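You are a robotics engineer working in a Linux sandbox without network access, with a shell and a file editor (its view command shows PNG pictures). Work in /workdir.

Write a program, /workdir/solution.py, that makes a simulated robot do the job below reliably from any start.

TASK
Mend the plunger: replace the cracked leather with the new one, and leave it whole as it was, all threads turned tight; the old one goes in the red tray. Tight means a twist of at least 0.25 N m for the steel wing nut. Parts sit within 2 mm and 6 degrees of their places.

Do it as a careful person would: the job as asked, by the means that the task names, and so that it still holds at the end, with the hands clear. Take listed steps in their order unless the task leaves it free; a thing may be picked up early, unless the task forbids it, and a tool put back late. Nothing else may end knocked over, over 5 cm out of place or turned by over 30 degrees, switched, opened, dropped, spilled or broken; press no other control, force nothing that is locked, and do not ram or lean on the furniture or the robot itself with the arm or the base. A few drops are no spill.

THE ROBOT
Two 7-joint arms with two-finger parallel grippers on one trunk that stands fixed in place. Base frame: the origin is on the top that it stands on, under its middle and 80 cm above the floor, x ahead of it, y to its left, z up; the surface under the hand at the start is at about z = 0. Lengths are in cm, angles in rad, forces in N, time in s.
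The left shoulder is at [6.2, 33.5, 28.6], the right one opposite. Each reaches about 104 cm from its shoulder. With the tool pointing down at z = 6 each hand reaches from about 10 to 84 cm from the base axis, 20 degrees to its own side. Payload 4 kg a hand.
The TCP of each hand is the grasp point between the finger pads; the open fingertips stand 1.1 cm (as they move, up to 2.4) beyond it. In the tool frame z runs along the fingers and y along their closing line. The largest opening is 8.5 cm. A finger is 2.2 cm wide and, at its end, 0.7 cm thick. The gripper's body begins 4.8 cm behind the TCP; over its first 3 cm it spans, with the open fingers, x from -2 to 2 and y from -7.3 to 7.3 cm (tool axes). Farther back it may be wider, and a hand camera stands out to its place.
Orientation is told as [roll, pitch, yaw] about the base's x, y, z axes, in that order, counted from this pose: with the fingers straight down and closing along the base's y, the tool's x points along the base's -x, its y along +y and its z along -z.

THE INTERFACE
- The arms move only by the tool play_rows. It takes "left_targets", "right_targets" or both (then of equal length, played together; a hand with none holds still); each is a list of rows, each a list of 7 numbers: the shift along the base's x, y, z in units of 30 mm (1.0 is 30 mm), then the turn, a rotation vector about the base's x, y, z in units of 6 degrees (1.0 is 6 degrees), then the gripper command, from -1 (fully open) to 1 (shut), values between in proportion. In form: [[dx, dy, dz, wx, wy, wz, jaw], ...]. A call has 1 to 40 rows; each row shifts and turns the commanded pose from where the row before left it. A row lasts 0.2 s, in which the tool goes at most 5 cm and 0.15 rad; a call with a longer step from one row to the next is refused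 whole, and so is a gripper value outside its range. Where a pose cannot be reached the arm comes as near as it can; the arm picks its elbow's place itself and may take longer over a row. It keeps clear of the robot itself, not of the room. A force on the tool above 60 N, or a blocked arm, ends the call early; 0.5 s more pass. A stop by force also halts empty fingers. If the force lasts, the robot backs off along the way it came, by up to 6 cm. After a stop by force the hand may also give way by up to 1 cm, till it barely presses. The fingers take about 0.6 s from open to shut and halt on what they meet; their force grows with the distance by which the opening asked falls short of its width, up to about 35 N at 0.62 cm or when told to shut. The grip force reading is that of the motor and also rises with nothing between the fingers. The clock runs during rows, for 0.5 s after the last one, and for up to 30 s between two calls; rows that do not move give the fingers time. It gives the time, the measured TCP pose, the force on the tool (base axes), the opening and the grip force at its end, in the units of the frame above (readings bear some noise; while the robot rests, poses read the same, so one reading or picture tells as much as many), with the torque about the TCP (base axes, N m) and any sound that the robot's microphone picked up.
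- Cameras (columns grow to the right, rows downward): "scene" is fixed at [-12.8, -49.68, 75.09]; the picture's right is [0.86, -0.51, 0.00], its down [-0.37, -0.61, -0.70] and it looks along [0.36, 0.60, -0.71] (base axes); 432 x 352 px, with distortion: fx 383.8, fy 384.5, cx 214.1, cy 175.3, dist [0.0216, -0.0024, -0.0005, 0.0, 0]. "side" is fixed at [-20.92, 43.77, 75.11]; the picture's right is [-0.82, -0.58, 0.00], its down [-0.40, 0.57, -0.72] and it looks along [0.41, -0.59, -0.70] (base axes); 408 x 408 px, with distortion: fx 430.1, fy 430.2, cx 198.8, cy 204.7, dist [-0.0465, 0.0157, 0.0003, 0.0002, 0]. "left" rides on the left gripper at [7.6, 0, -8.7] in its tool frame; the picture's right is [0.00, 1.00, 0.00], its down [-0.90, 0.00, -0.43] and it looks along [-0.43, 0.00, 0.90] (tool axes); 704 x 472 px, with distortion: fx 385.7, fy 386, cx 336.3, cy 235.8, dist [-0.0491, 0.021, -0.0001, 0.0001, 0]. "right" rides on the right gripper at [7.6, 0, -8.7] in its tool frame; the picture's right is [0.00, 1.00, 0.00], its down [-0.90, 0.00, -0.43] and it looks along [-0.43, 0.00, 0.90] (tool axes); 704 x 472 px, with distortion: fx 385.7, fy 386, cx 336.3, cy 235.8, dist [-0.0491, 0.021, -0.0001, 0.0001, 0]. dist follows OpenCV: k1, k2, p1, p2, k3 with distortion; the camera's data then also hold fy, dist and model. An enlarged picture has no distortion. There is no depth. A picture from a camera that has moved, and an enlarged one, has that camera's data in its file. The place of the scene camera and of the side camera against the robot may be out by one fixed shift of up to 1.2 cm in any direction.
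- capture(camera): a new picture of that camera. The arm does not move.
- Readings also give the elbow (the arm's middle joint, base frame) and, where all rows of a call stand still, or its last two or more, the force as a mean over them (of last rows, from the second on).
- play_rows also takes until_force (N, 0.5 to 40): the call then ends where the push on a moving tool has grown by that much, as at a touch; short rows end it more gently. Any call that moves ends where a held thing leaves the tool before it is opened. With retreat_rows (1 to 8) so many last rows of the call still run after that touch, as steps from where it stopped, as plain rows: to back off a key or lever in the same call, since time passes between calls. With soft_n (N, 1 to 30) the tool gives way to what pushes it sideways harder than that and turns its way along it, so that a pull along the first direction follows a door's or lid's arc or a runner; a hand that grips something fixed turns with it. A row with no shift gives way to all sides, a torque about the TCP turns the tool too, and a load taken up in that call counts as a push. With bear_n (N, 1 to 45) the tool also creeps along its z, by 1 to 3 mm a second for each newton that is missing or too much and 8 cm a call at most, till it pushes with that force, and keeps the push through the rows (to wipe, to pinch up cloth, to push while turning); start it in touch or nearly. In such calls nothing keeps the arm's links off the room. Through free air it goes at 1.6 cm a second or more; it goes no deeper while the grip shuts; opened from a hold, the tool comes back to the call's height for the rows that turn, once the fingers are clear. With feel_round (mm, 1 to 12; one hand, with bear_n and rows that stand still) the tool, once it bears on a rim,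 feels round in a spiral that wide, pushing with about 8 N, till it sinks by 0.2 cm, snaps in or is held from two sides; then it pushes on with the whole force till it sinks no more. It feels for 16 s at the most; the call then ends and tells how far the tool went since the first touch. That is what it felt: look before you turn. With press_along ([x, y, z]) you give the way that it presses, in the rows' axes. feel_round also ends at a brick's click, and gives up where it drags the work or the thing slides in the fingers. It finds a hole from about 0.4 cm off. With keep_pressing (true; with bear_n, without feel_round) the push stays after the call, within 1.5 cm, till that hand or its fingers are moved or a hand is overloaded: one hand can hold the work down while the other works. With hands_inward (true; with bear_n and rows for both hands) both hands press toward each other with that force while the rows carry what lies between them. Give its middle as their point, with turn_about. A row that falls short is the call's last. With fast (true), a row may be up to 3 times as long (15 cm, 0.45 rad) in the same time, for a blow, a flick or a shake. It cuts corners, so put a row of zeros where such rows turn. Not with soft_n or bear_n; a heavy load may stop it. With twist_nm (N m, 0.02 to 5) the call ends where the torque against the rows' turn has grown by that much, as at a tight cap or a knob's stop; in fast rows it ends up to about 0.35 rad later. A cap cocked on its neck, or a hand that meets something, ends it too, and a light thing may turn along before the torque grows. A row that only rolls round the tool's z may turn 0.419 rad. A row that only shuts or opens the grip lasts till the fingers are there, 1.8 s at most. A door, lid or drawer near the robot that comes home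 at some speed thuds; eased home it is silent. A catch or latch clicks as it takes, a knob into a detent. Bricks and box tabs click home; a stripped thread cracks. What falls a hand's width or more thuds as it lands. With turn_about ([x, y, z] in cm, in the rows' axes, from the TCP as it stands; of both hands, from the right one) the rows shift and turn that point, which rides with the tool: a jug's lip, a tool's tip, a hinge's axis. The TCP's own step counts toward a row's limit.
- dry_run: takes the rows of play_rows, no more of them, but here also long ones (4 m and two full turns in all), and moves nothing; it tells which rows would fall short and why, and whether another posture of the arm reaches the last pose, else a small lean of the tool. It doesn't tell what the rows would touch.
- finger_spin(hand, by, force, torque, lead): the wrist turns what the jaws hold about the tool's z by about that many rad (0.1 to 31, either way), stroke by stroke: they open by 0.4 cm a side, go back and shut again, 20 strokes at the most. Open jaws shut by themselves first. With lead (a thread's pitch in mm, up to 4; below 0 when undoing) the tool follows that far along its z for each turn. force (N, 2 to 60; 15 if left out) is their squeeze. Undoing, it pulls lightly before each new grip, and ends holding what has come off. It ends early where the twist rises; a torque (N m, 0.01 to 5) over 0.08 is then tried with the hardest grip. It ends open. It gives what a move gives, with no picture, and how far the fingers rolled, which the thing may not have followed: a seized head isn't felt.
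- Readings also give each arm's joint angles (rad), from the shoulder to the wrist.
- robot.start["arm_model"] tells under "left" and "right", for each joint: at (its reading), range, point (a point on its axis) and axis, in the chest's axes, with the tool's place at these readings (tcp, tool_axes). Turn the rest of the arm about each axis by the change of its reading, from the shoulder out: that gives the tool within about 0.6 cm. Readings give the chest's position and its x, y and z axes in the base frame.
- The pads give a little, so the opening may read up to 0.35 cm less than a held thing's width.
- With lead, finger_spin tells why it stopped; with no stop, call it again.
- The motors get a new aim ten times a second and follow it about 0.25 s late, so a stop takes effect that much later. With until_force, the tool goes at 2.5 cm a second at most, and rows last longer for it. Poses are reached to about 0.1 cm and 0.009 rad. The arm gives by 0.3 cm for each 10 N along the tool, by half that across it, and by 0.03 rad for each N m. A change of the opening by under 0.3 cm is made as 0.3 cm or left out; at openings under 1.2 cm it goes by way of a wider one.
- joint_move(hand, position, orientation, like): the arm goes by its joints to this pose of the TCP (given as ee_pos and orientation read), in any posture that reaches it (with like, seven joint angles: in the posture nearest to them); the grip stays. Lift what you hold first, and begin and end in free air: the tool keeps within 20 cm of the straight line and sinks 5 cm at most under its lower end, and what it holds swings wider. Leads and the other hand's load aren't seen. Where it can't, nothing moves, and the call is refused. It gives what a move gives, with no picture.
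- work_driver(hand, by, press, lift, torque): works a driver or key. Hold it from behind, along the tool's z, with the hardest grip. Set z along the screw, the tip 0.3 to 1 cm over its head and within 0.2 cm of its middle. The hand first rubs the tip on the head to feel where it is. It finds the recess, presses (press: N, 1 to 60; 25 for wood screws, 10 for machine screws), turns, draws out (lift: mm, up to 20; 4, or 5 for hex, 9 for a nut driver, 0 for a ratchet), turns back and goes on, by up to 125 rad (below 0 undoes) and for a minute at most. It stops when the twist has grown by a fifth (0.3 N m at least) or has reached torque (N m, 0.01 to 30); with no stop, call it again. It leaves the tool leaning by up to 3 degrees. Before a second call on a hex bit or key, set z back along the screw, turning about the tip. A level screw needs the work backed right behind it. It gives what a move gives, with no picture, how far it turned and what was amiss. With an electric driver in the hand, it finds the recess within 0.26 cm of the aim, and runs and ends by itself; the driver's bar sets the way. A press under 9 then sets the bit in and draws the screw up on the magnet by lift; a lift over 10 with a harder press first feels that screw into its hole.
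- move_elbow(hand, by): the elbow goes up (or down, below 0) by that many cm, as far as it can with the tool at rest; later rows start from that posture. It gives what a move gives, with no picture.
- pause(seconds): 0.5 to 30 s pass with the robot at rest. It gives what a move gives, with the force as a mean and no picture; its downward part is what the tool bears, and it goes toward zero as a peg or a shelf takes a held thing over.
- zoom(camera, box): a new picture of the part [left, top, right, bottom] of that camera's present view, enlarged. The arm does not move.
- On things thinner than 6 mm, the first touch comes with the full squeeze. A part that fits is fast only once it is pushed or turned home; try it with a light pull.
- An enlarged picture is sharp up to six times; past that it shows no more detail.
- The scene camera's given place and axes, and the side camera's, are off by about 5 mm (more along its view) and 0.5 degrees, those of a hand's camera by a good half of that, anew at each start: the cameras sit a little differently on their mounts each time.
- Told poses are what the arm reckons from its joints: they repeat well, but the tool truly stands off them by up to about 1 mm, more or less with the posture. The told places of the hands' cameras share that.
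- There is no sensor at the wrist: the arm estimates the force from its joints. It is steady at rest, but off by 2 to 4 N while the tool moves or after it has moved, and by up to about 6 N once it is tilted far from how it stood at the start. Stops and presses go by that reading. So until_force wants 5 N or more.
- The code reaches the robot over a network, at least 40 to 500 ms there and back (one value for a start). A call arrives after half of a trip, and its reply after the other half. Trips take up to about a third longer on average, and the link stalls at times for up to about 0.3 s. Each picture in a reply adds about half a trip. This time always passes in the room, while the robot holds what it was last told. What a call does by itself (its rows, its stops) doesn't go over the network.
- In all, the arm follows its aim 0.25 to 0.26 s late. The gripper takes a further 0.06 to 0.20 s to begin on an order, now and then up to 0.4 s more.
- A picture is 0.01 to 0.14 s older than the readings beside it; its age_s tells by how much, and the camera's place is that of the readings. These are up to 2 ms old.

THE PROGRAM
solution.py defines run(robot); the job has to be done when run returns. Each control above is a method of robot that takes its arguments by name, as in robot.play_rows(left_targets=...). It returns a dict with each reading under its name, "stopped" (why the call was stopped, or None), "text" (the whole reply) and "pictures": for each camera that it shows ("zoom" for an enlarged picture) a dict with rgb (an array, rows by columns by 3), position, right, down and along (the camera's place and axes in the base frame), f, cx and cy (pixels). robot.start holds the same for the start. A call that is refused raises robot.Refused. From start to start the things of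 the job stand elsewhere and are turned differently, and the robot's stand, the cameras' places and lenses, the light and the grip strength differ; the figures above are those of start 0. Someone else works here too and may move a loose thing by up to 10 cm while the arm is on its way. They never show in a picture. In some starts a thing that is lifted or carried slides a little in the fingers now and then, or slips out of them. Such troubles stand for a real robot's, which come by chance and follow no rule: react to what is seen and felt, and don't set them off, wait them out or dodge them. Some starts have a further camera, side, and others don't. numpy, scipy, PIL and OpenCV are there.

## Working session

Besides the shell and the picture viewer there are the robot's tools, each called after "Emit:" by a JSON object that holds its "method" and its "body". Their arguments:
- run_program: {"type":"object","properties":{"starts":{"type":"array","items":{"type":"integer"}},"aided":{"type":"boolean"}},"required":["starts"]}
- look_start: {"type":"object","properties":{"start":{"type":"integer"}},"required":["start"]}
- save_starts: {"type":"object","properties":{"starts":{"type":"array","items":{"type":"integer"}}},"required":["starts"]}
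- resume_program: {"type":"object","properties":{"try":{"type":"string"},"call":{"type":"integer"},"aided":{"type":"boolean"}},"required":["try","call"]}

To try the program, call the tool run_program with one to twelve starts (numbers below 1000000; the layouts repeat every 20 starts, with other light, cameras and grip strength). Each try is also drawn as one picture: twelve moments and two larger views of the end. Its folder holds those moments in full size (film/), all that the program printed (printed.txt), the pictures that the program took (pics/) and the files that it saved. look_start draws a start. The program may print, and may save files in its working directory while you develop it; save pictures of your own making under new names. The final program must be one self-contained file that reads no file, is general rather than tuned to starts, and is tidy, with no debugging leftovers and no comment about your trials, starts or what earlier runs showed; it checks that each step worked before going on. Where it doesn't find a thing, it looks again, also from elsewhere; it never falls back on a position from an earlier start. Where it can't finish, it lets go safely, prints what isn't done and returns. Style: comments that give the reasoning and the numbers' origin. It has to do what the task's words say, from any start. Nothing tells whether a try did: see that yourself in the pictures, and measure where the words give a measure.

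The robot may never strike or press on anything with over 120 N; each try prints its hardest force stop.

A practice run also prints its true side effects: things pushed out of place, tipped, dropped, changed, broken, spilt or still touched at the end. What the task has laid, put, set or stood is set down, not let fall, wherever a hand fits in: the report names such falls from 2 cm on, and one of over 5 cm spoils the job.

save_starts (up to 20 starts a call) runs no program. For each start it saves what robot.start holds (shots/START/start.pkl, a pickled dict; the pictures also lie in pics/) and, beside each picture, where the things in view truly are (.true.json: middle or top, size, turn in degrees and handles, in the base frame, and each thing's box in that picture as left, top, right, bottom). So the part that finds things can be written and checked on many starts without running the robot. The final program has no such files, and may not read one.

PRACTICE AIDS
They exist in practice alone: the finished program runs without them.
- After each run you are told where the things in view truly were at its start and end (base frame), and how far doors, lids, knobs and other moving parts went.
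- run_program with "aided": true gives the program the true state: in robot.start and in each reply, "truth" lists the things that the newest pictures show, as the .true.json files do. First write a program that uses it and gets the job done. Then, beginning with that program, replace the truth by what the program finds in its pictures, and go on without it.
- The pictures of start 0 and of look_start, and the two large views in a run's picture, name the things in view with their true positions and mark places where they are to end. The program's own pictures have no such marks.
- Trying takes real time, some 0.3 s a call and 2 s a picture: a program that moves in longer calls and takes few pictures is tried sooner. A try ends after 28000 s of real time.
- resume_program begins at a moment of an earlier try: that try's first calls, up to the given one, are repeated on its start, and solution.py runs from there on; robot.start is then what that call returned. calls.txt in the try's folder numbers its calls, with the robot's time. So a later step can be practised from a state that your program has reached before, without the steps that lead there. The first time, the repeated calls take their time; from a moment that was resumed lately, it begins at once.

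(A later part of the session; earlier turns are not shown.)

```bash
cd /workdir && cat dev/p3_vision.py
```

```text
# ---------------------------------------------------------------- pictures

def sample(image, pixels):
    """Bilinear lookup at any array of pixels; zero outside.  remap wants them as a 2-D block."""
    flat = pixels.reshape(-1, 2).astype(np.float32)
    block = np.pad(flat, ((0, 1024 - len(flat) % 1024), (0, 0))).reshape(-1, 1024, 2)
    values = cv2.remap(image, block, None, cv2.INTER_LINEAR).reshape(-1, *image.shape[2:])
    return values[:len(flat)].reshape(*pixels.shape[:-1], *image.shape[2:])


def edge_map(rgb):
    """Thin colour edges, as vectors at twice their direction's angle (so that the side that
    is lighter doesn't matter).  Their length saturates at 1 a few times above the picture's
    own grain: tan leather on wood then counts as much as brass on black, in any light."""
    lab = cv2.cvtColor(cv2.GaussianBlur(rgb.astype(np.float32) / 255, (0, 0), 1.0), cv2.COLOR_RGB2Lab)
    dv, du = np.gradient(lab, axis=(0, 1))
    cosine, sine = (du * du - dv * dv).sum(2), 2 * (du * dv).sum(2)
    strength, double = np.sqrt(np.hypot(cosine, sine)), np.arctan2(sine, cosine)
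    height, width = strength.shape
    pixels = np.dstack(np.meshgrid(np.arange(width), np.arange(height)))
    across = np.dstack([np.cos(double / 2), np.sin(double / 2)])
    ahead, behind = sample(strength, pixels + across), sample(strength, pixels - across)
    grain = np.median(strength)
    crest = (strength > ahead) & (strength >= behind) & (strength > 1.5 * grain)
    peak, ahead, behind, double = strength[crest], ahead[crest], behind[crest], double[crest]
    # A parabola through the three values gives the crest between the pixels.
    exact = pixels[crest] + across[crest] * (0.5 * (ahead - behind) / (2 * peak - ahead - behind))[:, None]
    vectors = np.c_[np.cos(double), np.sin(double)] * (peak ** 2 / (peak ** 2 + (3 * grain) ** 2))[:, None]
    edges = np.zeros((height, width, 2), np.float32)
    for corner in np.ndindex(2, 2):
        cell = np.floor(exact).astype(int) + corner
        share = (1 - np.abs(exact - cell)).prod(1)
        np.add.at(edges, (cell[:, 1].clip(0, height - 1), cell[:, 0].clip(0, width - 1)),
                  vectors * share[:, None])
    return edges


class View:
    """An undistorted picture of the hand's camera, with the tool's pose at that moment."""

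    def __init__(self, picture, tool, opening, mount):
        self.rgb, self.tool, self.opening = picture["rgb"], tool, opening
        self.f, self.centre = picture["f"], np.array([picture["cx"], picture["cy"]])
        self.told_eye = np.array(picture["position"], float)
        self.told_axes = np.array([picture["right"], picture["down"], picture["along"]], float).T
        self.edges, self.blurred = edge_map(self.rgb), {}
        self.smooth = cv2.GaussianBlur(self.rgb.astype(np.float32), (0, 0), 1.5)
        self.set_mount(mount)

    def set_mount(self, mount):
        """mount: the camera's shift and turn from its told place, in the tool's axes."""
        self.eye = self.told_eye + self.tool.R @ mount[:3]
        self.axes = turn(self.tool.R @ mount[3:]) @ self.told_axes

    def project(self, points):
        q = (points - self.eye) @ self.axes
        return self.centre + self.f * q[..., :2] / np.maximum(q[..., 2:], 0.1)

    def scale(self, point):
        """Pixels to the cm at that point."""
        return self.f / np.linalg.norm(point - self.eye)

    def outline(self, points, tangents):
        """Pixels of edge points and the edges' normals there."""
        pixels = self.project(points)
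        along = self.project(points + 0.01 * tangents) - pixels
        along /= np.linalg.norm(along, axis=-1, keepdims=True) + 1e-12
        return pixels, along[..., ::-1] * [-1, 1]

    def support(self, pixels, normals, blur):
        """1 on a clear edge of that direction, falling off over blur pixels; 0 on average in clutter."""
        if blur not in self.blurred:
            self.blurred[blur] = cv2.GaussianBlur(self.edges, (0, 0), blur) * np.float32(2.507 * blur)
        found = sample(self.blurred[blur], pixels)
        nu, nv = normals[..., 0], normals[..., 1]
        return np.minimum(found[..., 0] * (nu * nu - nv * nv) + found[..., 1] * 2 * nu * nv, 1.2)

    def sees(self, points, others=()):
        """Which points lie in the picture, hidden neither by a finger nor by the other things."""
        pixels = self.project(points)
        seen = ((pixels > 2) & (pixels < np.array(self.rgb.shape[1::-1]) - 3)).all(-1)
        eye, sight = (self.eye - self.tool.p) @ self.tool.R, (points - self.eye) @ self.tool.R
        for x in np.linspace(-1.15, 1.15, 7):       # slices through the 2.2 cm wide fingers
            share = (x - eye[0]) / np.minimum(sight[..., 0], -1e-6)
            outward = np.abs(eye[1] + share * sight[..., 1]) - self.opening / 2
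            back = fingertip(self.opening) - eye[2] - share * sight[..., 2]
            # A finger is 0.7 cm thick at its end, and its links spread out from there.
            seen &= ~((share < 1) & (back > -0.1) & (outward > 0) & (outward < 0.85 + 0.55 * back))
        for other in others:
            seen &= ~other.hides(self.eye, points)
        return seen

    def hue(self, points):
        """log(red / green) and log(blue / green), which shade and exposure hardly change."""
        logs = np.log(sample(self.smooth, self.project(points)) + 10)
        return logs[..., [0, 2]] - logs[..., 1:2]


def rate(support, normals):
    """A score from the support of a model's edges.  Edges of four directions are rated apart
    and all must do well, so that a straight rim nearby cannot pass for a part seen edge-on."""
    weights = np.cos(np.arctan2(normals[:, 1:], normals[:, :1]) - np.arange(4) * np.pi / 4) ** 6
    return np.sqrt((support @ weights / (weights.sum(0) + 1)).clip(0)).mean(-1) ** 2


def match(view, shape, middles, turns, step, others=()):
    """How well a shape matches, for each turn and each place of its middle (a grid of that step).
    Edges are blurred by half a step, so that none falls between two places."""
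    scores = np.zeros((len(turns), len(middles)))
    # Within a 10 cm tile the shape shows much the same edges.
    tiles = (middles[:, :2] - middles[:, :2].min(0)) // 10 @ [100, 1]
    for tile in np.unique(tiles):
        places = middles[tiles == tile]
        centre = places.mean(0)
        blur = round(max(1.0, 0.5 * step * view.scale(centre)), 1)
        shifts = ((places - centre) @ view.axes).astype(np.float32)[:, None]
        for index, R in enumerate(turns):
            model, some = Placed.about(shape, centre, R), slice(None, None, 1 + len(shape.points) // 150)
            points, tangents = model.points[some], model.tangents[some]
            shown = ~np.any([thing.hides(view.eye, points) for thing in (model, *others)], 0)
            _, normals = view.outline(points[shown], tangents[shown])
            q = shifts + ((points[shown] - view.eye) @ view.axes).astype(np.float32)
            support = view.support(view.centre + view.f * q[..., :2] / q[..., 2:].clip(0.1), normals, blur)
            scores[index, tiles == tile] = rate(support, normals)
    return scores


def search(view, shape, middles, turns, step, others=()):
    """Yields the matches from the best one down, each 2 cm at least from those before."""
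    scores = match(view, shape, middles, turns, step, others)
    best = scores.max(0)
    while best.max() >= 0:
        i = best.argmax()
        yield Placed.about(shape, middles[i], turns[scores[:, i].argmax()], best[i])
        best[apart(middles, middles[i]) < 2] = -1


def pull_to_edges(outlines, slack, blurs):
    """Gauss-Newton on the edge support.  outlines(x) gives (view, pixels, normals) for each
    view; x starts at zero and is held there by priors as wide as slack.  Returns x and
    the score."""
    x, prior = np.zeros(len(slack)), np.asarray(slack, float) ** -2
    for blur in blurs:
        for _ in range(5):
            now = outlines(x)
            slopes = np.array([np.concatenate([((moved[1] - pixels) * normals).sum(1) / 1e-4
                                               for (_, pixels, normals), moved in zip(now, outlines(x + nudge))])
                               for nudge in 1e-4 * np.eye(len(x))])
            behind, weight, ahead = (np.concatenate([view.support(pixels + side * normals, normals, blur).clip(0)
                                                     for view, pixels, normals in now]) for side in (-0.5, 0, 0.5))
            # Neighbouring points share their errors, so four of them count as one.
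            x += np.linalg.solve((slopes * weight) @ slopes.T / (4 * blur ** 2) + np.diag(prior),
                                 slopes @ (ahead - behind) / 4 - prior * x)
    return x, rate(weight, np.vstack([normals for _, _, normals in now]))


def fit(view, guess, shift, tilt, others=(), squash=0.0):
    """Refines a guess that is right to about 1.5 mm.  shift (cm along x, y, z) and tilt (degrees)
    say how far it may be out; squash, how oval the jaws may have pressed it."""
    facing = ~guess.hides(view.eye, guess.points)
    shown = facing & view.sees(guess.points, others)
    if shown.sum() < 20:
        return Placed(guess.shape, guess.p, guess.R)
    arms, tangents = guess.points[shown] - guess.middle, guess.tangents[shown]
    closing = view.tool.R[:, 1]
    crosswise = np.cross(closing, guess.axis)

    def outlines(x):
        change = turn(guess.R @ x[3:6]) @ (np.eye(3) - x[6] * np.outer(closing, closing)
                                           + x[7] * np.outer(crosswise, crosswise))
        return [(view, *view.outline(guess.middle + x[:3] + arms @ change.T, tangents @ change.T))]

    twist = 0 if guess.shape.round else max(tilt, 5)
    slack = np.r_[shift, np.radians([tilt, tilt, twist]), squash, squash / 4] + 1e-5
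    scale = view.scale(guess.middle)
    x, score = pull_to_edges(outlines, slack, [round(max(1.0, cm * scale), 1) for cm in (0.07, 0.04, 0.022)])
    # The few edges of a thing that is mostly hidden would fit almost anywhere, and count for less.
    return Placed.about(guess.shape, guess.middle + x[:3], turn(guess.R @ x[3:6]) @ guess.R,
                        score * min(1, shown.sum() / facing.sum() / 0.6))


def calibrate(views, rough):
    """The plunger's axis and the camera's true mount, from views with the hand turned to
    several sides: an error in the mount turns with the hand, while the plunger stays."""
    middles = rough + PLUNGER.middle + grid(around(1.4, 0.1), around(1.4, 0.1), [0])
    apparent = np.concatenate([next(search(view, PLUNGER, middles, [np.eye(3)], 0.1)).p[:2] for view in views])
    system = np.vstack([np.c_[np.eye(2), -view.tool.R[:2, :2]] for view in views])
    first = np.linalg.lstsq(system, apparent, rcond=None)[0]
    start = np.r_[first, 0, 0, 0, 0]
    plunger = Placed(PLUNGER, [*first[:2], 0])
    shown = []
    for view in views:
        view.set_mount(start[2:])
        shown.append(view.sees(plunger.points, [plunger]))

    def outlines(x):
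        for view in views:
            view.set_mount(start[2:] + x[2:])
        return [(view, *view.outline(plunger.points[s] + [*x[:2], 0], plunger.tangents[s]))
                for view, s in zip(views, shown)]

    # The mount is out by about 3 mm and 0.3 degrees, says the robot's description.
    x, score = pull_to_edges(outlines, [0.3, 0.3, 0.3, 0.3, 0.4, 0.005, 0.005, 0.005], (8, 6, 4, 3, 2, 1.5))
    return plunger.p + [*x[:2], 0], start[2:] + x[2:], score
```

```bash
cd /workdir && cat dev/p4_arm.py
```

```text
# ---------------------------------------------------------------- the bench and the arm

class Bench:
    """The top seen from above, in 2.5 mm cells, each with the hue that it first and last showed."""

    STEP = 0.25
    XS, YS = np.arange(-8, 40, STEP), np.arange(-42, 42, STEP)

    def __init__(self):
        self.cells = grid(self.XS, self.YS, [0]).reshape(len(self.XS), len(self.YS), 3)
        self.hue = np.full((len(self.XS), len(self.YS), 2), np.nan)
        self.first, self.wood = self.hue.copy(), None

    def update(self, view, others):
        # Under a flat line of sight, tall things would cover too much of the top.
        seen = view.sees(self.cells, others) & (apart(self.cells, view.eye) < 1.3 * view.eye[2])
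        self.hue[seen] = cv2.medianBlur(view.hue(self.cells)[..., [0, 1, 1]].copy(), 3)[seen][:, :2]
        self.first = np.where(np.isnan(self.first), self.hue, self.first)
        if self.wood is None:
            self.wood = np.median(self.hue[seen], axis=0)       # most of the first view is wood
        self.bare, self.first_bare = self.is_wood(self.hue), self.is_wood(self.first)
        self.red = self.hue[..., 0] - self.wood[0] > 0.4
        self.covered = ~(self.bare | np.isnan(self.hue[..., 0]))

    def is_wood(self, hue):
        """Wood strays by 0.1 at most from its hue, but a lamp's sheen pales it by up to 40 %."""
        pale = np.clip(hue @ self.wood / (self.wood @ self.wood), 0.6, 1.0)
        return np.linalg.norm(hue - pale[..., None] * self.wood, axis=-1) < 0.17

    def distance_to(self, mask):
        """For each cell, how far the nearest cell of the mask is."""
        return np.minimum(cv2.distanceTransform((~mask).astype(np.uint8), cv2.DIST_L2, 5) * self.STEP, 50)

    def look_up(self, table, points):
        i = np.rint((points[..., 0] - self.XS[0]) / self.STEP).astype(int).clip(0, len(self.XS) - 1)
        j = np.rint((points[..., 1] - self.YS[0]) / self.STEP).astype(int).clip(0, len(self.YS) - 1)
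        return table[i, j]


SHOULDER = np.array([6.2, -33.5, 28.6])
UPPER_ARM, FOREARM, HAND = 42.1, 31.4, 31.0       # between the joints' points in the robot's arm model
# The robot's own post, its foot and the two arms' columns (with the 2 cm that the arm
# keeps from them), as (x, y, radius, top).
ROBOT = [(0, 0, 1.7, 200), (0, 0, 5.0, 9), (6.2, -33.5, 6.8, 36), (6.2, 33.5, 6.8, 36)]


def hand_balls(opening):
    """Balls (x, y, z, radius, in the tool's axes) that enclose fingers, links, camera and wrist."""
    tip, half = fingertip(opening), opening / 2
    balls = [(0, 0, -8.5, 4.0), (-4.5, 0, -9, 2.3), (7.8, 0, -9.8, 2.8)]
    balls += [(0, 0, z, 4.7) for z in (-13, -18, -23, -27, -31)]
    for side in (1, -1):
        balls += [(x, side * (half + 0.35), tip - 0.5, 0.5) for x in (-0.6, 0.6)]
        balls += [(0, side * (half + 0.6), tip - 2.3, 1.2), (0, side * (half + 0.7), tip - 4.3, 1.4),
                  (0, side * (half + 2.0), tip - 5.1, 1.4), (0, side * (half / 2 + 3.1), -6.3, 2.1),
                  (5.5, side * 2.3, -14, 2.5)]
    return np.array(balls)


def wrist_roll(pose):
    """How far the last joint is from its middle, where the camera points 25 degrees to the
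    left of the line from the shoulder to the wrist."""
    return pose.yaw - (bearing(pose.p - HAND * pose.R[:, 2] - SHOULDER) - 155)


def comfortable(pose):
    """A quick test of the joints' ranges: the elbow folds no further than to bring the wrist within
    about 25 cm of the shoulder, the wrist bends by 117 degrees and rolls by 175 either way."""
    wrist = pose.p - HAND * pose.R[:, 2] - SHOULDER
    span = np.linalg.norm(wrist)
    if not 25.5 < span < UPPER_ARM + FOREARM - 1:
        return False
    eased = np.degrees(np.arccos((span ** 2 + FOREARM ** 2 - UPPER_ARM ** 2) / (2 * span * FOREARM)))
    return angle_between(pose.R[:, 2], wrist / span) - eased < 112 and abs(wrist_roll(pose)) < 165


def strain(pose):
    """A cost that grows toward the ends of the last joint's range."""
    roll = abs(wrist_roll(pose))
    return roll / 150 + max(0, roll - 130) / 30


FELL_SHORT = "the arm fell short of its pose"


class Arm:
    """Moves one hand to absolute poses.  Rows count from the commanded pose, which the robot
    does not tell, so it is kept here as aim."""

    def __init__(self, robot, side):
        self.robot, self.side = robot, side
        # The hand starts at yaw 0, with its last joint wound far to one side or the other.
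        self.aim = Pose([0, 0, 0], 0 if robot.start[side + "_joint angles"][6] > 0 else -360)
        self.read(robot.start)
        self.aim, self.asked = self.pose, self.opening
        self.mount = np.zeros(6)
        picture = robot.start["pictures"][side]
        self.frame = np.array(picture["rgb"].shape[1::-1])
        self.f, self.centre = picture["f"], np.array([picture["cx"], picture["cy"]])
        self.eye = (picture["position"] - self.pose.p) @ self.pose.R
        self.axes = self.pose.R.T @ np.array([picture["right"], picture["down"], picture["along"]]).T

    def read(self, reply):
        R = Rotation.from_euler("xyz", reply[self.side + "_orientation"]).as_matrix() @ FINGERS_DOWN
        self.pose = Pose.from_axes(reply[self.side + "_ee_pos"], R, self.aim.yaw)
        self.opening = reply[self.side + "_opening"]
        self.force = np.array(reply[self.side + "_force"])
        self.twist = reply[self.side + "_wrist_torque"][2]

    def rows(self, path):
        """Rows for (pose, opening) pairs, and the pose at which they end.  Shifts are given in
        whole 0.1 mm and turns in whole mrad, as finer ones get lost; the rest is carried over."""
        p, R, rows = self.aim.p, self.aim.R, []
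        for pose, opening in path:
            shift = np.round(pose.p - p, 2)
            rotvec = np.round(Rotation.from_matrix(pose.R @ R.T).as_rotvec(), 3)
            p, R = p + shift, turn(rotvec) @ R
            rows.append(np.r_[shift / 3, np.degrees(rotvec) / 6, np.clip(1 - opening / 4.25, -1, 1)].tolist())
        return {self.side + "_targets": rows}, Pose.from_axes(p, R, path[-1][0].yaw)

    def move(self, *way, step=3.0, roll=22.0, rest=0, **options):
        """Goes through poses and openings (plain numbers) in turn; returns why it was stopped, if it was."""
        path, pose, opening = [], self.aim, self.asked
        for goal in way:
            if isinstance(goal, Pose):
                path += [(between, opening) for between in pose.steps_to(goal, step, roll)]
                pose = goal
            else:
                opening = goal
                path.append((pose, opening))
        path += [(pose, opening)] * rest
        for first in range(0, len(path), 40):
            piece, start = path[first:first + 40], self.aim
            rows, end = self.rows(piece)
            try:
                reply = self.robot.play_rows(**rows, **options)
            except self.robot.Refused as why:
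                raise Trouble(f"a move was refused ({why})") from why
            self.aim, self.asked = end, piece[-1][1]
            self.read(reply)
            short = "out of reach" in reply["text"] and self.pose.off(self.aim) > 0.3
            stopped = reply["stopped"] or (FELL_SHORT if short else None)
            if stopped:
                # The reply says whether the command now lies on the rows' line or at the measured pose.
                line = end.p - start.p
                if "line" in stopped and np.linalg.norm(line) > 0.3:
                    self.aim = start.toward(end, (self.pose.p - start.p) @ line / (line @ line))
                else:
                    nearest = min((pose for pose, _ in piece), key=self.pose.off)
                    self.aim = self.pose = Pose.from_axes(self.pose.p, self.pose.R, nearest.yaw)
                return stopped
        return None

    def can_reach(self, way):
        path, pose = [], self.aim
        for goal in way:
            path += [(between, self.asked) for between in
                     (pose.toward(goal, share) for share in (0.25, 0.5, 0.75, 1.0))]
            pose = goal
        try:
            return "every row is in reach" in self.robot.dry_run(**self.rows(path)[0])["text"]
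        except self.robot.Refused:
            return False

    def look(self, point=None, radius=None):
        """The whole view, or that much round a point, enlarged.  Either comes without distortion."""
        middle, half = self.frame / 2, self.frame / 2
        if point is not None:
            q = ((point - self.pose.p) @ self.pose.R - self.eye) @ self.axes
            depth = max(q[2], 1.0)
            half = half * np.clip(self.f * radius / depth / half[1], 1 / 6, 1)    # sharp up to six times
            middle = np.clip(self.centre + self.f * q[:2] / depth, half, self.frame - half)
        reply = self.robot.zoom(camera=self.side, box=[int(x) for x in (*(middle - half), *(middle + half))])
        return View(reply["pictures"]["zoom"], self.pose, self.opening, self.mount)
```

```bash
cd /workdir && sed -n 1,400p dev/p5_job.py
```

```text
# ---------------------------------------------------------------- the job

# The hand starts high over the bench and works below the tall presses that stand at its far side.
HIGH, FAR_SIDE = 42.0, 35.0
# From these the camera overlooks the bench between the robot and the presses.
OVERLOOKS = [Pose(p, yaw) for p, yaw in (([22, -5, 32], -180), ([14, -12, 32], -180), ([18, 14, 32], -180),
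                                         ([22, -16, 32], -120), ([20, 8, 32], -90), ([8, -14, 34], -150))]
# A model that has SEEN of its edges borne out is taken to be there; a thing in full view scores about
# 0.7.  Among thousands of turns tried on clutter the best may reach 0.57, so only above SURE is a search over.
SEEN, SURE = 0.45, 0.6
CLUTTER_LOW, CLUTTER_TOP = 1.5, 4.2     # the heights of the other loose things near the plunger
PLATE_TOP, PLATE_REACH = 1.0, 6.8       # the plunger's green plate with its lugs and bolts
STEEPEST = 50       # a part goes on the rod only if held within so many degrees of the tool's axis
# The task asks for 0.25 N m, and the wrist's reading strays by up to 0.25 N m from its zero.
TIGHT = 0.55
YAWS = np.arange(-270, 121, 15)


class Job:
    def __init__(self, robot):
        self.robot, self.arm, self.bench = robot, Arm(robot, "right"), Bench()
        self.nut = Part("wing nut", NUT, STEEL, NUT_SEAT, [NUT_HUB, NUT_WING, NUT_WING_TIPS, NUT_FACES],
                        [(0, 0), (126, 0), (90, 19), (90, -19)], 38)
        self.spreader = Part("spreader", SPREADER, BRASS, SPREADER_SEAT, [SPREADER_HUB, SPREADER_DISC],
                             [(0, 0), (116, 0), (180, 0), (25, 0)], 62)
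        self.old, self.new = (Part(name, LEATHER, colour, LEATHER_SEAT, [LEATHER_WALL, LEATHER_FOOT],
                                   [(0, 0), (180, 0), (25, 0), (90, 0)], 100)
                              for name, colour in (("cracked leather", GREY), ("new leather", TAN)))
        self.parts = [self.nut, self.spreader, self.old, self.new]
        self.axis = self.tray = None        # foot of the plunger's axis; the tray, as Placed
        self.stroke = None                  # the yaws between which the hand turns the nut
        self.held = self.grip = None        # the part in the fingers, and how it was taken
        self.in_hand = None                 # that part as Placed in the tool's axes
        self.held_at = 0.0                  # the opening at which it was taken
        self.bound_for = self.arm.pose      # the end of the last way through free air
        self.barred = []                    # those of them that came to nothing: the arm fell short, or touched

    # ------------------------------------------------------------ room and routes

    def on_rod(self, part):
        return part.place is not None and apart(part.place.p, self.axis) < 0.3 \
            and part.place.tilt < 20 and part.seat - 0.3 < part.place.p[2] < ROD_TOP

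    def obstacles(self, but=None):
        """Standing cylinders that the hand must avoid, and how far each cell of the bench is from the
        plunger's plate and from clutter.  To fetch or mount a part (but), it may go close round the rod."""
        bench, pillars = self.bench, list(ROBOT)
        clutter, plate = bench.covered.copy(), np.zeros_like(bench.covered)
        if self.axis is not None:
            pillars += [(*self.axis[:2], 3.0, 3.4), *Placed(ROD, self.axis).pillars()]    # stem with set screw, rod
            if but is None:
                pillars.append((*self.axis[:2], 2.9, 12.0))
            plate = (apart(bench.cells, self.axis) < PLATE_REACH) & ~bench.bare & ~bench.first_bare
        if self.tray is not None:
            pillars += [(x, y, 0.15, TRAY_RIM) for x, y, _ in self.tray.points[::2]]
            clutter &= np.abs((bench.cells - self.tray.p) @ self.tray.R).max(-1) > 6.5
        for part in self.parts:
            if part.place is not None:
                # What shows round a part is that part, unless it was there before the part fell.
                clutter &= (apart(bench.cells, part.place.middle) > part.shape.size + 0.8) \
                    | ~bench.first_bare & (part.fell and part is not self.new)
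                pillars += [] if part is but else part.place.pillars()
        return np.array(pillars), bench.distance_to(plate), bench.distance_to(clutter & ~plate)

    def clearance(self, pose, opening, obstacles, load=False):
        """The hand's least distance from what it must not touch (with load, also that of what it holds),
        and from all clutter, were it as tall as the tallest."""
        balls, (pillars, to_plate, to_clutter) = hand_balls(opening), obstacles
        if load and self.held:
            balls = np.vstack([balls, np.pad(self.in_hand.points[::6], ((0, 0), (0, 1)))])
        centres, radii = pose.p + balls[:, :3] @ pose.R.T, balls[:, 3:]
        heights = centres[:, 2:]
        if (heights - radii).min() < -0.05:
            return -1, -1

        def gaps(beside, above):
            return (np.where((beside > 0) & (above > 0), np.hypot(beside, above), np.maximum(beside, above))
                    - radii).min(1)

        def above(table, top):
            return gaps(self.bench.look_up(table, centres)[:, None], heights - top)

        body = balls[:, 2] < -4
        return min(gaps(apart(centres[:, None], pillars[:, :3]) - pillars[:, 2], heights - pillars[:, 3]).min(),
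                   gaps(FAR_SIDE - centres[:, :1], heights - (HIGH - 6))[body].min(),
                   above(to_plate, PLATE_TOP).min(), above(to_clutter, CLUTTER_LOW)[body].min()), \
            above(to_clutter, CLUTTER_TOP).min()

    def room_at(self, point, obstacles):
        """How far that point of the bench is from the nearest obstacle."""
        pillars, *tables = obstacles
        return min((apart(pillars[:, :3], point) - pillars[:, 2]).min(), *(self.bench.look_up(t, point) for t in tables))

    def route(self, goal, opening, then=()):
        """Up, across and down to the goal, as low and as straight as is clear; else by the middle of
        the bench, where the upright hand can turn freely.  None if the arm can go neither way."""
        start, obstacles = self.arm.aim, self.obstacles()

        def ways(by_middle):
            for rise, bend in ((0, 0), (3, 0), (3, 6), (8, 0), (8, 6), (14, 0), (14, 10), (20, 0), (20, 10)):
                z = min(max(start.p[2], goal.p[2]) + rise, max(start.p[2], 35))
                if by_middle:
                    leave, arrive = (pose.level(min(z, max(pose.p[2], 15))) for pose in (start, goal))
                    yield [leave, Pose([23, bend, z], start.yaw), Pose([23, bend, z], goal.yaw), arrive, goal]
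                else:
                    half = start.toward(goal, 0.5).level(z)
                    yield [start.level(z), half.at(half.p + [bend, 0, 0]), goal.level(z), goal]

        def clear(way):
            across = [pose for a, b in zip(way, way[1:-1]) for pose in a.steps_to(b, 2.0)]
            # Wherever the hand stands now, it has to be able to leave.
            return all(comfortable(pose) and min(self.clearance(pose, opening, obstacles, load=True)) > 0.3
                       for pose in across if pose.off(way[0]) > 1 or way[0].p[2] < 25)

        for by_middle, tries in ((False, 1), (True, 3)):
            for way in islice(filter(clear, ways(by_middle)), tries):
                if self.arm.can_reach([*way, *then]):
                    return way
        return None

    def choose(self, options, opening):
        """The cheapest of the options (cost, the poses to be at, anything else) that the arm
        can reach, and the way to its first pose.  Close neighbours of one that failed are passed over."""
        failed = list(self.barred)
        for _, poses, *more in sorted(options, key=lambda option: option[0]):
            if len(failed) < len(self.barred) + 40 and all(poses[0].off(pose) > 1.5 for pose in failed):
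                way = self.route(poses[0], opening, poses[1:])
                if way:
                    return way, poses, *more
                failed.append(poses[0])
        raise Trouble("the hand finds no clear way there")

    def move(self, *way, **options):
        """Moves; tells whether the touch or twist that was asked for ended the move."""
        stopped = self.arm.move(*way, **options)
        if self.held and self.arm.opening < max(self.held_at - 0.4, self.grip.squeeze + 0.12):
            part = self.held
            self.arm.move(rest=4)           # time for the jaws to close on whatever is left between them
            if self.arm.opening > self.grip.squeeze + 0.2:
                self.doubt()
                raise Trouble(f"the {part.name} has shifted in the fingers")
            self.held, part.fell = None, True
            raise Trouble(f"the {part.name} slipped out of the fingers")
        if stopped == FELL_SHORT:
            self.barred.append(self.bound_for)
        if stopped == FELL_SHORT or stopped and not {"until_force", "twist_nm"} & set(options):
            raise Trouble(stopped)
        return bool(stopped)

    def doubt(self):
        """The held part sits in some unknown way.  It counts as hanging at the fingertips."""
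        self.grip, self.held_at = self.held.grips[0]._replace(blind=True), self.arm.opening
        self.in_hand = Placed.about(self.held.shape, UP * fingertip(self.held_at), FINGERS_DOWN)

    def follow(self, way, opening=None):
        """A move through free air, at whose end the hand must be where it was sent."""
        if not way:
            raise Trouble("the hand finds no clear way there")
        self.bound_for = way[-1]
        self.move(*([] if opening is None else [opening]), *way)
        if self.arm.pose.off(way[-1]) > 0.3:    # more than the arm's own 1 mm and 0.009 rad: the aim has drifted
            self.arm.aim = self.arm.pose
            self.move(way[-1])

    def go(self, goal, opening):
        self.follow(self.route(goal, opening), opening)

    def centre(self, target, point=(0, 0, 0), within=0.06):
        """Brings a point of the tool right over the target.  A move leaves up to 1 mm, and
        such small ones overshoot, so only half of what is missing is asked for."""
        for _ in range(3):
            error = (target - self.arm.pose.p - self.arm.pose.R @ point) * [1, 1, 0]
            if np.linalg.norm(error) < within:
                break
            self.move(self.arm.aim.at(self.arm.aim.p + error * (0.5 if np.linalg.norm(error) < 0.15 else 1)))

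    # ------------------------------------------------------------ looking

    def carried(self, pose=None):
        """The held part in the base frame, with the hand as it is or at that pose."""
        pose = pose or self.arm.pose
        return Placed(self.held.shape, pose.p + pose.R @ self.in_hand.p, pose.R @ self.in_hand.R)

    def in_the_way(self, but=None):
        """The things that may hide a part: the rod and what is on it or in the hand."""
        things = [Placed(ROD, self.axis)] + [part.place for part in self.parts
                                             if part is not but and self.on_rod(part)]
        return things + ([self.carried()] if self.held and self.held is not but else [])

    def survey(self):
        view = self.arm.look()
        others = [] if self.axis is None else [Placed(PLUNGER_BULK, self.axis)]
        if self.held:
            load = self.carried()
            others.append(Placed(Shape(circles=[(load.shape.size, z) for z in (-2, 2)],
                                       rings=[(0, load.shape.size, -2, 2)]), load.middle))
        self.bench.update(view, others)
        return view

    def overlooks(self):
        """Whole views of the bench: from where the hand is, then from one overlook after another."""
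        yield self.survey()
        for pose in OVERLOOKS:
            way = pose.off(self.arm.pose) > 1 and self.route(pose, self.arm.asked if self.held else 0.0)
            if way:
                self.follow(way, None if self.held else 0.0)    # shut fingers hide the least
                yield self.survey()

    def has_its_colour(self, part, view, place):
        body = place.p + part.shape.body @ place.R.T
        hues = view.hue(body[view.sees(body, self.in_the_way(part))]) - self.bench.wood
        return part.matches(hues).sum() > part.colour.share * len(hues)

    def accept(self, part, view, found, least=SEEN):
        """The fit, if it is good, of the part's colour and no piece of the robot.  Depth is the least sure
        thing in a picture, so a part that seems sunk in the bench is drawn up the line of sight."""
        in_robot = any(apart(found.middle, (x, y, 0)) < radius and found.middle[2] < top for x, y, radius, top in ROBOT)
        if found.score < least or in_robot or not self.has_its_colour(part, view, found):
            return None
        sight = (view.eye - found.middle) / (view.eye - found.middle)[2]
        return Placed(part.shape, found.p + sight * max(0, -found.bottom), found.R, found.score)

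    def inspect(self, part, guess):
        """A close look for the part within 1 cm of the guess: its place, or None if it is not there."""
        view, others = self.arm.look(guess.middle, part.shape.size + 1.2), self.in_the_way(part)
        middles = guess.middle + grid(around(1.0, 0.1), around(1.0, 0.1), [0])
        rough = next(search(view, part.shape, middles, part.turns(guess.R, 90 if guess.tilt < 10 else 15), 0.1, others))
        # Most likely it stands just as guessed; else it leans, or lies on something.
        level = fit(view, rough, (0.15, 0.15, 0.03), 0.5, others)
        free = fit(view, fit(view, rough, (0.3, 0.3, 0.5), 10, others), (0.3, 0.3, 0.5), 10, others)
        return self.accept(part, view, free if free.score > level.score + 0.05 or guess.tilt > 5 else level)

    def inspect_fallen(self, part, middle, reach):
        """A close look for the part within that reach, however it is turned.  So many fits
        are tried that the best of them has to be well above chance."""
        view, others = self.arm.look(middle, part.shape.size + reach), self.in_the_way(part)
        middles, turns = middle + grid(around(reach, 0.2), around(reach, 0.2), [0]), part.all_turns()
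        scores, fits = match(view, part.shape, middles, turns, 0.26, others), []
        for index in np.argsort(-scores.max(1))[:50]:
            rough = Placed.about(part.shape, middles[scores[index].argmax()], turns[index])
            for _ in range(3):
                rough = fit(view, rough, (0.4, 0.4, 0.6), 10, others)
            fits.append(rough)
        fits.sort(key=lambda place: -place.score)
        return next(filter(None, (self.accept(part, view, place, SEEN + 0.05) for place in fits[:10])), None)

    def inspect_rod(self, part):
        """A close look for the part at any height on the rod."""
        view, others = self.arm.look(self.axis + UP * (part.seat + ROD_TOP + 1.5) / 2, 4.0), self.in_the_way(part)
        middles = self.axis + part.shape.middle + grid(around(0.1, 0.1), around(0.1, 0.1),
                                                       np.arange(part.seat, ROD_TOP, 0.1))
        rough = next(search(view, part.shape, middles, part.turns(np.eye(3)), 0.1, others))
        return self.accept(part, view, fit(view, rough, (0.1, 0.1, 0.1), 2, others))

    def inspect_hand(self):
        """Looks how the held part sits: it may have slid or swung between the pads."""
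        part, expected, tool = self.held, self.carried(), self.arm.pose.R
        if self.grip.blind:
            return expected
        view, others = self.arm.look(expected.middle, part.shape.size + 0.8), self.in_the_way(part)
        middles = expected.middle + grid(around(1.5, 0.1), around(0.2, 0.2), around(1.5, 0.1)) @ tool.T
        swung = [turn(tool[:, 1] * np.radians(a)) @ expected.R for a in around(48, 4)]
        spun = [turn(tool[:, 2] * np.radians(a)) @ expected.R for a in around(45, 7.5)]
        guesses = [expected] + [next(search(view, part.shape, middles, turns, 0.1, others)) for turns in (swung, spun)]
        found = max((fit(view, guess, (0.15, 0.15, 0.15), 2.5, others, squash=0.06 if part.shape is LEATHER else 0)
                     for guess in guesses), key=lambda place: place.score)
        if found.score < SEEN:
            found = self.inspect_fallen(part, expected.middle, 1.0)
        if found is None:
            self.doubt()
            raise Trouble(f"the {part.name} cannot be made out in the fingers")
        self.in_hand = Placed(part.shape, (found.p - self.arm.pose.p) @ tool, tool.T @ found.R)
        return found

    def guesses(self, part, view):
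        """The likeliest places of the part in a whole view."""
        cells = self.bench.cells + UP
        coloured = part.matches(view.hue(cells) - self.bench.wood) & view.sees(cells, self.in_the_way(part))
        marked = cv2.blur(coloured.astype(np.float32), (9, 9)) > 0.6 * part.colour.share     # over 2 x 2 cm
        for other in self.parts:
            if other is not part and other.place is not None and not self.on_rod(other):
                marked &= apart(cells, other.place.middle) > 2
        # Where that colour is new, it is most likely the part's; elsewhere it may be a daisy's or a bolt's.
        new = self.bench.distance_to(part.matches(self.bench.first - self.bench.wood)) > 1
        guesses = []
        for region in (marked & new, marked & ~new):
            found = []
            for rest in (part.rests if part.fell else part.rests[:1]) if region.any() else []:
                height = -Placed.about(part.shape, np.zeros(3), rest).bottom
                found += islice(search(view, part.shape, self.bench.cells[region] + UP * height,
                                       part.turns(rest, step=15), Bench.STEP), 3)
            found.sort(key=lambda guess: -guess.score)
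            guesses += [guess for i, guess in enumerate(found) if guess.score > 0.15
                        and all(apart(guess.middle, better.middle) > 1.5 for better in found[:i])][:3]
        return guesses

    def find(self, part):
        """Searches rod and bench for the part; after a fall, also the top of the plunger."""
        def looks():
            for count, view in enumerate(self.overlooks()):
                part.fell |= count > 1      # not to be seen standing, so it may have been knocked over
                shows_rod = view.sees(self.axis[None] + UP * 10)[0]
                if shows_rod and (part is not self.new or part.fell):
                    yield self.inspect_rod(part)
                for guess in self.guesses(part, view):
                    yield self.inspect_fallen(part, guess.middle, 1.4) if part.fell else self.inspect(part, guess)
                if shows_rod and part.fell:
                    yield self.inspect_fallen(part, self.axis + UP * 9, 2.6)

        finds = []
        for found in filter(None, looks()):
            finds.append(found)
            if found.score > SURE or not part.fell:
                break
        if not finds:
            raise GiveUp(f"the {part.name} is nowhere to be seen")
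        part.place = max(finds, key=lambda place: place.score)

    def find_tray(self):
        for view in self.overlooks():
            red = self.bench.distance_to(~self.bench.red) > 0.8
            places = self.bench.cells[(self.bench.distance_to(red) < 4) & ~self.bench.bare]     # glare may pale much of it
            if len(places):
                others = self.in_the_way()
                turns = [spin(a) for a in range(0, 180, 5)]
                rough = next(search(view, TRAY, places + TRAY.middle, turns, Bench.STEP, others))
                found = fit(view, rough, (0.3, 0.3, 0), 0, others)
                if found.score > SEEN:
                    self.tray = found
                    return
        raise GiveUp("the red tray is nowhere to be seen")

    def find_plunger(self):
        """Finds its circles among all that is not wood, then goes round it to learn its axis and the camera's mount."""
        for view in self.overlooks():
            places = self.bench.cells[self.bench.distance_to(self.bench.covered) < 1]
            rough = next(search(view, PLUNGER, places + PLUNGER.middle, [np.eye(3)], Bench.STEP))
            if rough.score < 0.3:
                continue
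            self.axis = rough.p
            low, high = self.choose_stroke()
            # The axis is as yet known to 1 cm, so the hand keeps that much farther from the robot's post.
            beside, views = self.axis + self.axis / np.linalg.norm(self.axis), [self.arm.look(self.axis + UP * 9, 4.5)]
            for yaw, z in ((low + 30, 22), (low, 15.5), (low + 60, 15.5), (high, 15.5), (high - 60, 15.5)):
                way = self.route(Pose(beside + UP * z, yaw), 7.0)
                if way:
                    self.follow(way, 7.0)
                    views.append(self.arm.look(self.axis + UP * 9, 4.5))
            axis, mount, score = calibrate(views, self.axis)
            if score > SEEN and np.ptp([view.tool.yaw for view in views]) > 90:
                self.axis, self.arm.mount = axis, mount
                self.choose_stroke()
                for part in (self.old, self.spreader):
                    part.place = Placed(part.shape, axis + UP * part.seat)
                return
        raise GiveUp("the plunger is nowhere to be seen")

    def choose_stroke(self):
        """Half a turn of the hand round the rod, as near the wrist's middle as the camera's
        room beside the robot's post allows."""
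        obstacles = (np.array(ROBOT), *self.obstacles()[1:])
        for low in range(-180, -221, -10):
            poses = [Pose(self.axis + UP * 12.3, yaw) for yaw in range(low, low + 181, 10)]
            if all(self.clearance(pose, 6.0, obstacles)[0] > 2.0 for pose in poses):
                break
        self.stroke = low, low + 180
        return self.stroke

    # ------------------------------------------------------------ taking and setting down

    def upward(self, part, grip, R):
        """What is to point up when a part that is turned by R in the tool's axes is set down: its top, or
        either side of the cracked leather.  A nut held by its faces is laid with its wings level."""
        axis = R[:, 1] if grip is NUT_FACES else R[:, 2]
        return -axis if (part is self.old or grip is NUT_FACES) and axis[2] > 0 else axis

    def stances(self, place, grip):
        """Tool poses that close along one of the grip's lines, pitched about it, each with the two points at
        which the pads are to meet the part.  A part that lies may have to be taken with the pads' corners."""
        shifts = [0] if place.tilt < 10 else [0, -0.62, 0.62]
        for middle, line in np.array(grip.pinches) @ place.R.T:
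            contacts = place.p + middle + np.outer([-0.5, 0.5], line) * grip.width
            slope, yaw = 90 - angle_between(line, UP), (bearing(line) - 90) % 180
            for halves, pitch in product(range(-2, 1), around(70, 5)) if abs(slope) < 45 else []:
                way_round = np.sign(spin(yaw + 180 * halves)[:, 1] @ line)
                pose = Pose.leaning(place.p + middle, yaw + 180 * halves, way_round * slope, pitch)
                for shift in shifts if comfortable(pose) else []:
                    yield pose.at(pose.p + pose.R @ [shift, 0, grip.depth - fingertip(grip.width)]), contacts

    def grasps(self, part):
        """Ways to take the part where it lies, with their costs.  Best is a tool along the part's axis."""
        place, obstacles = part.place, self.obstacles(but=part)
        floor = 0.0 if self.on_rod(part) else max(place.bottom, TRAY_FLOOR * self.is_in_tray(part))
        # After a miss, chance has a say in the costs, so that the same way is not tried for ever.
        dice = np.random.default_rng(part.misses)
        for rank, grip in enumerate(part.grips):
            tip = fingertip(grip.width)
            for pose, contacts in self.stances(place, grip):
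```

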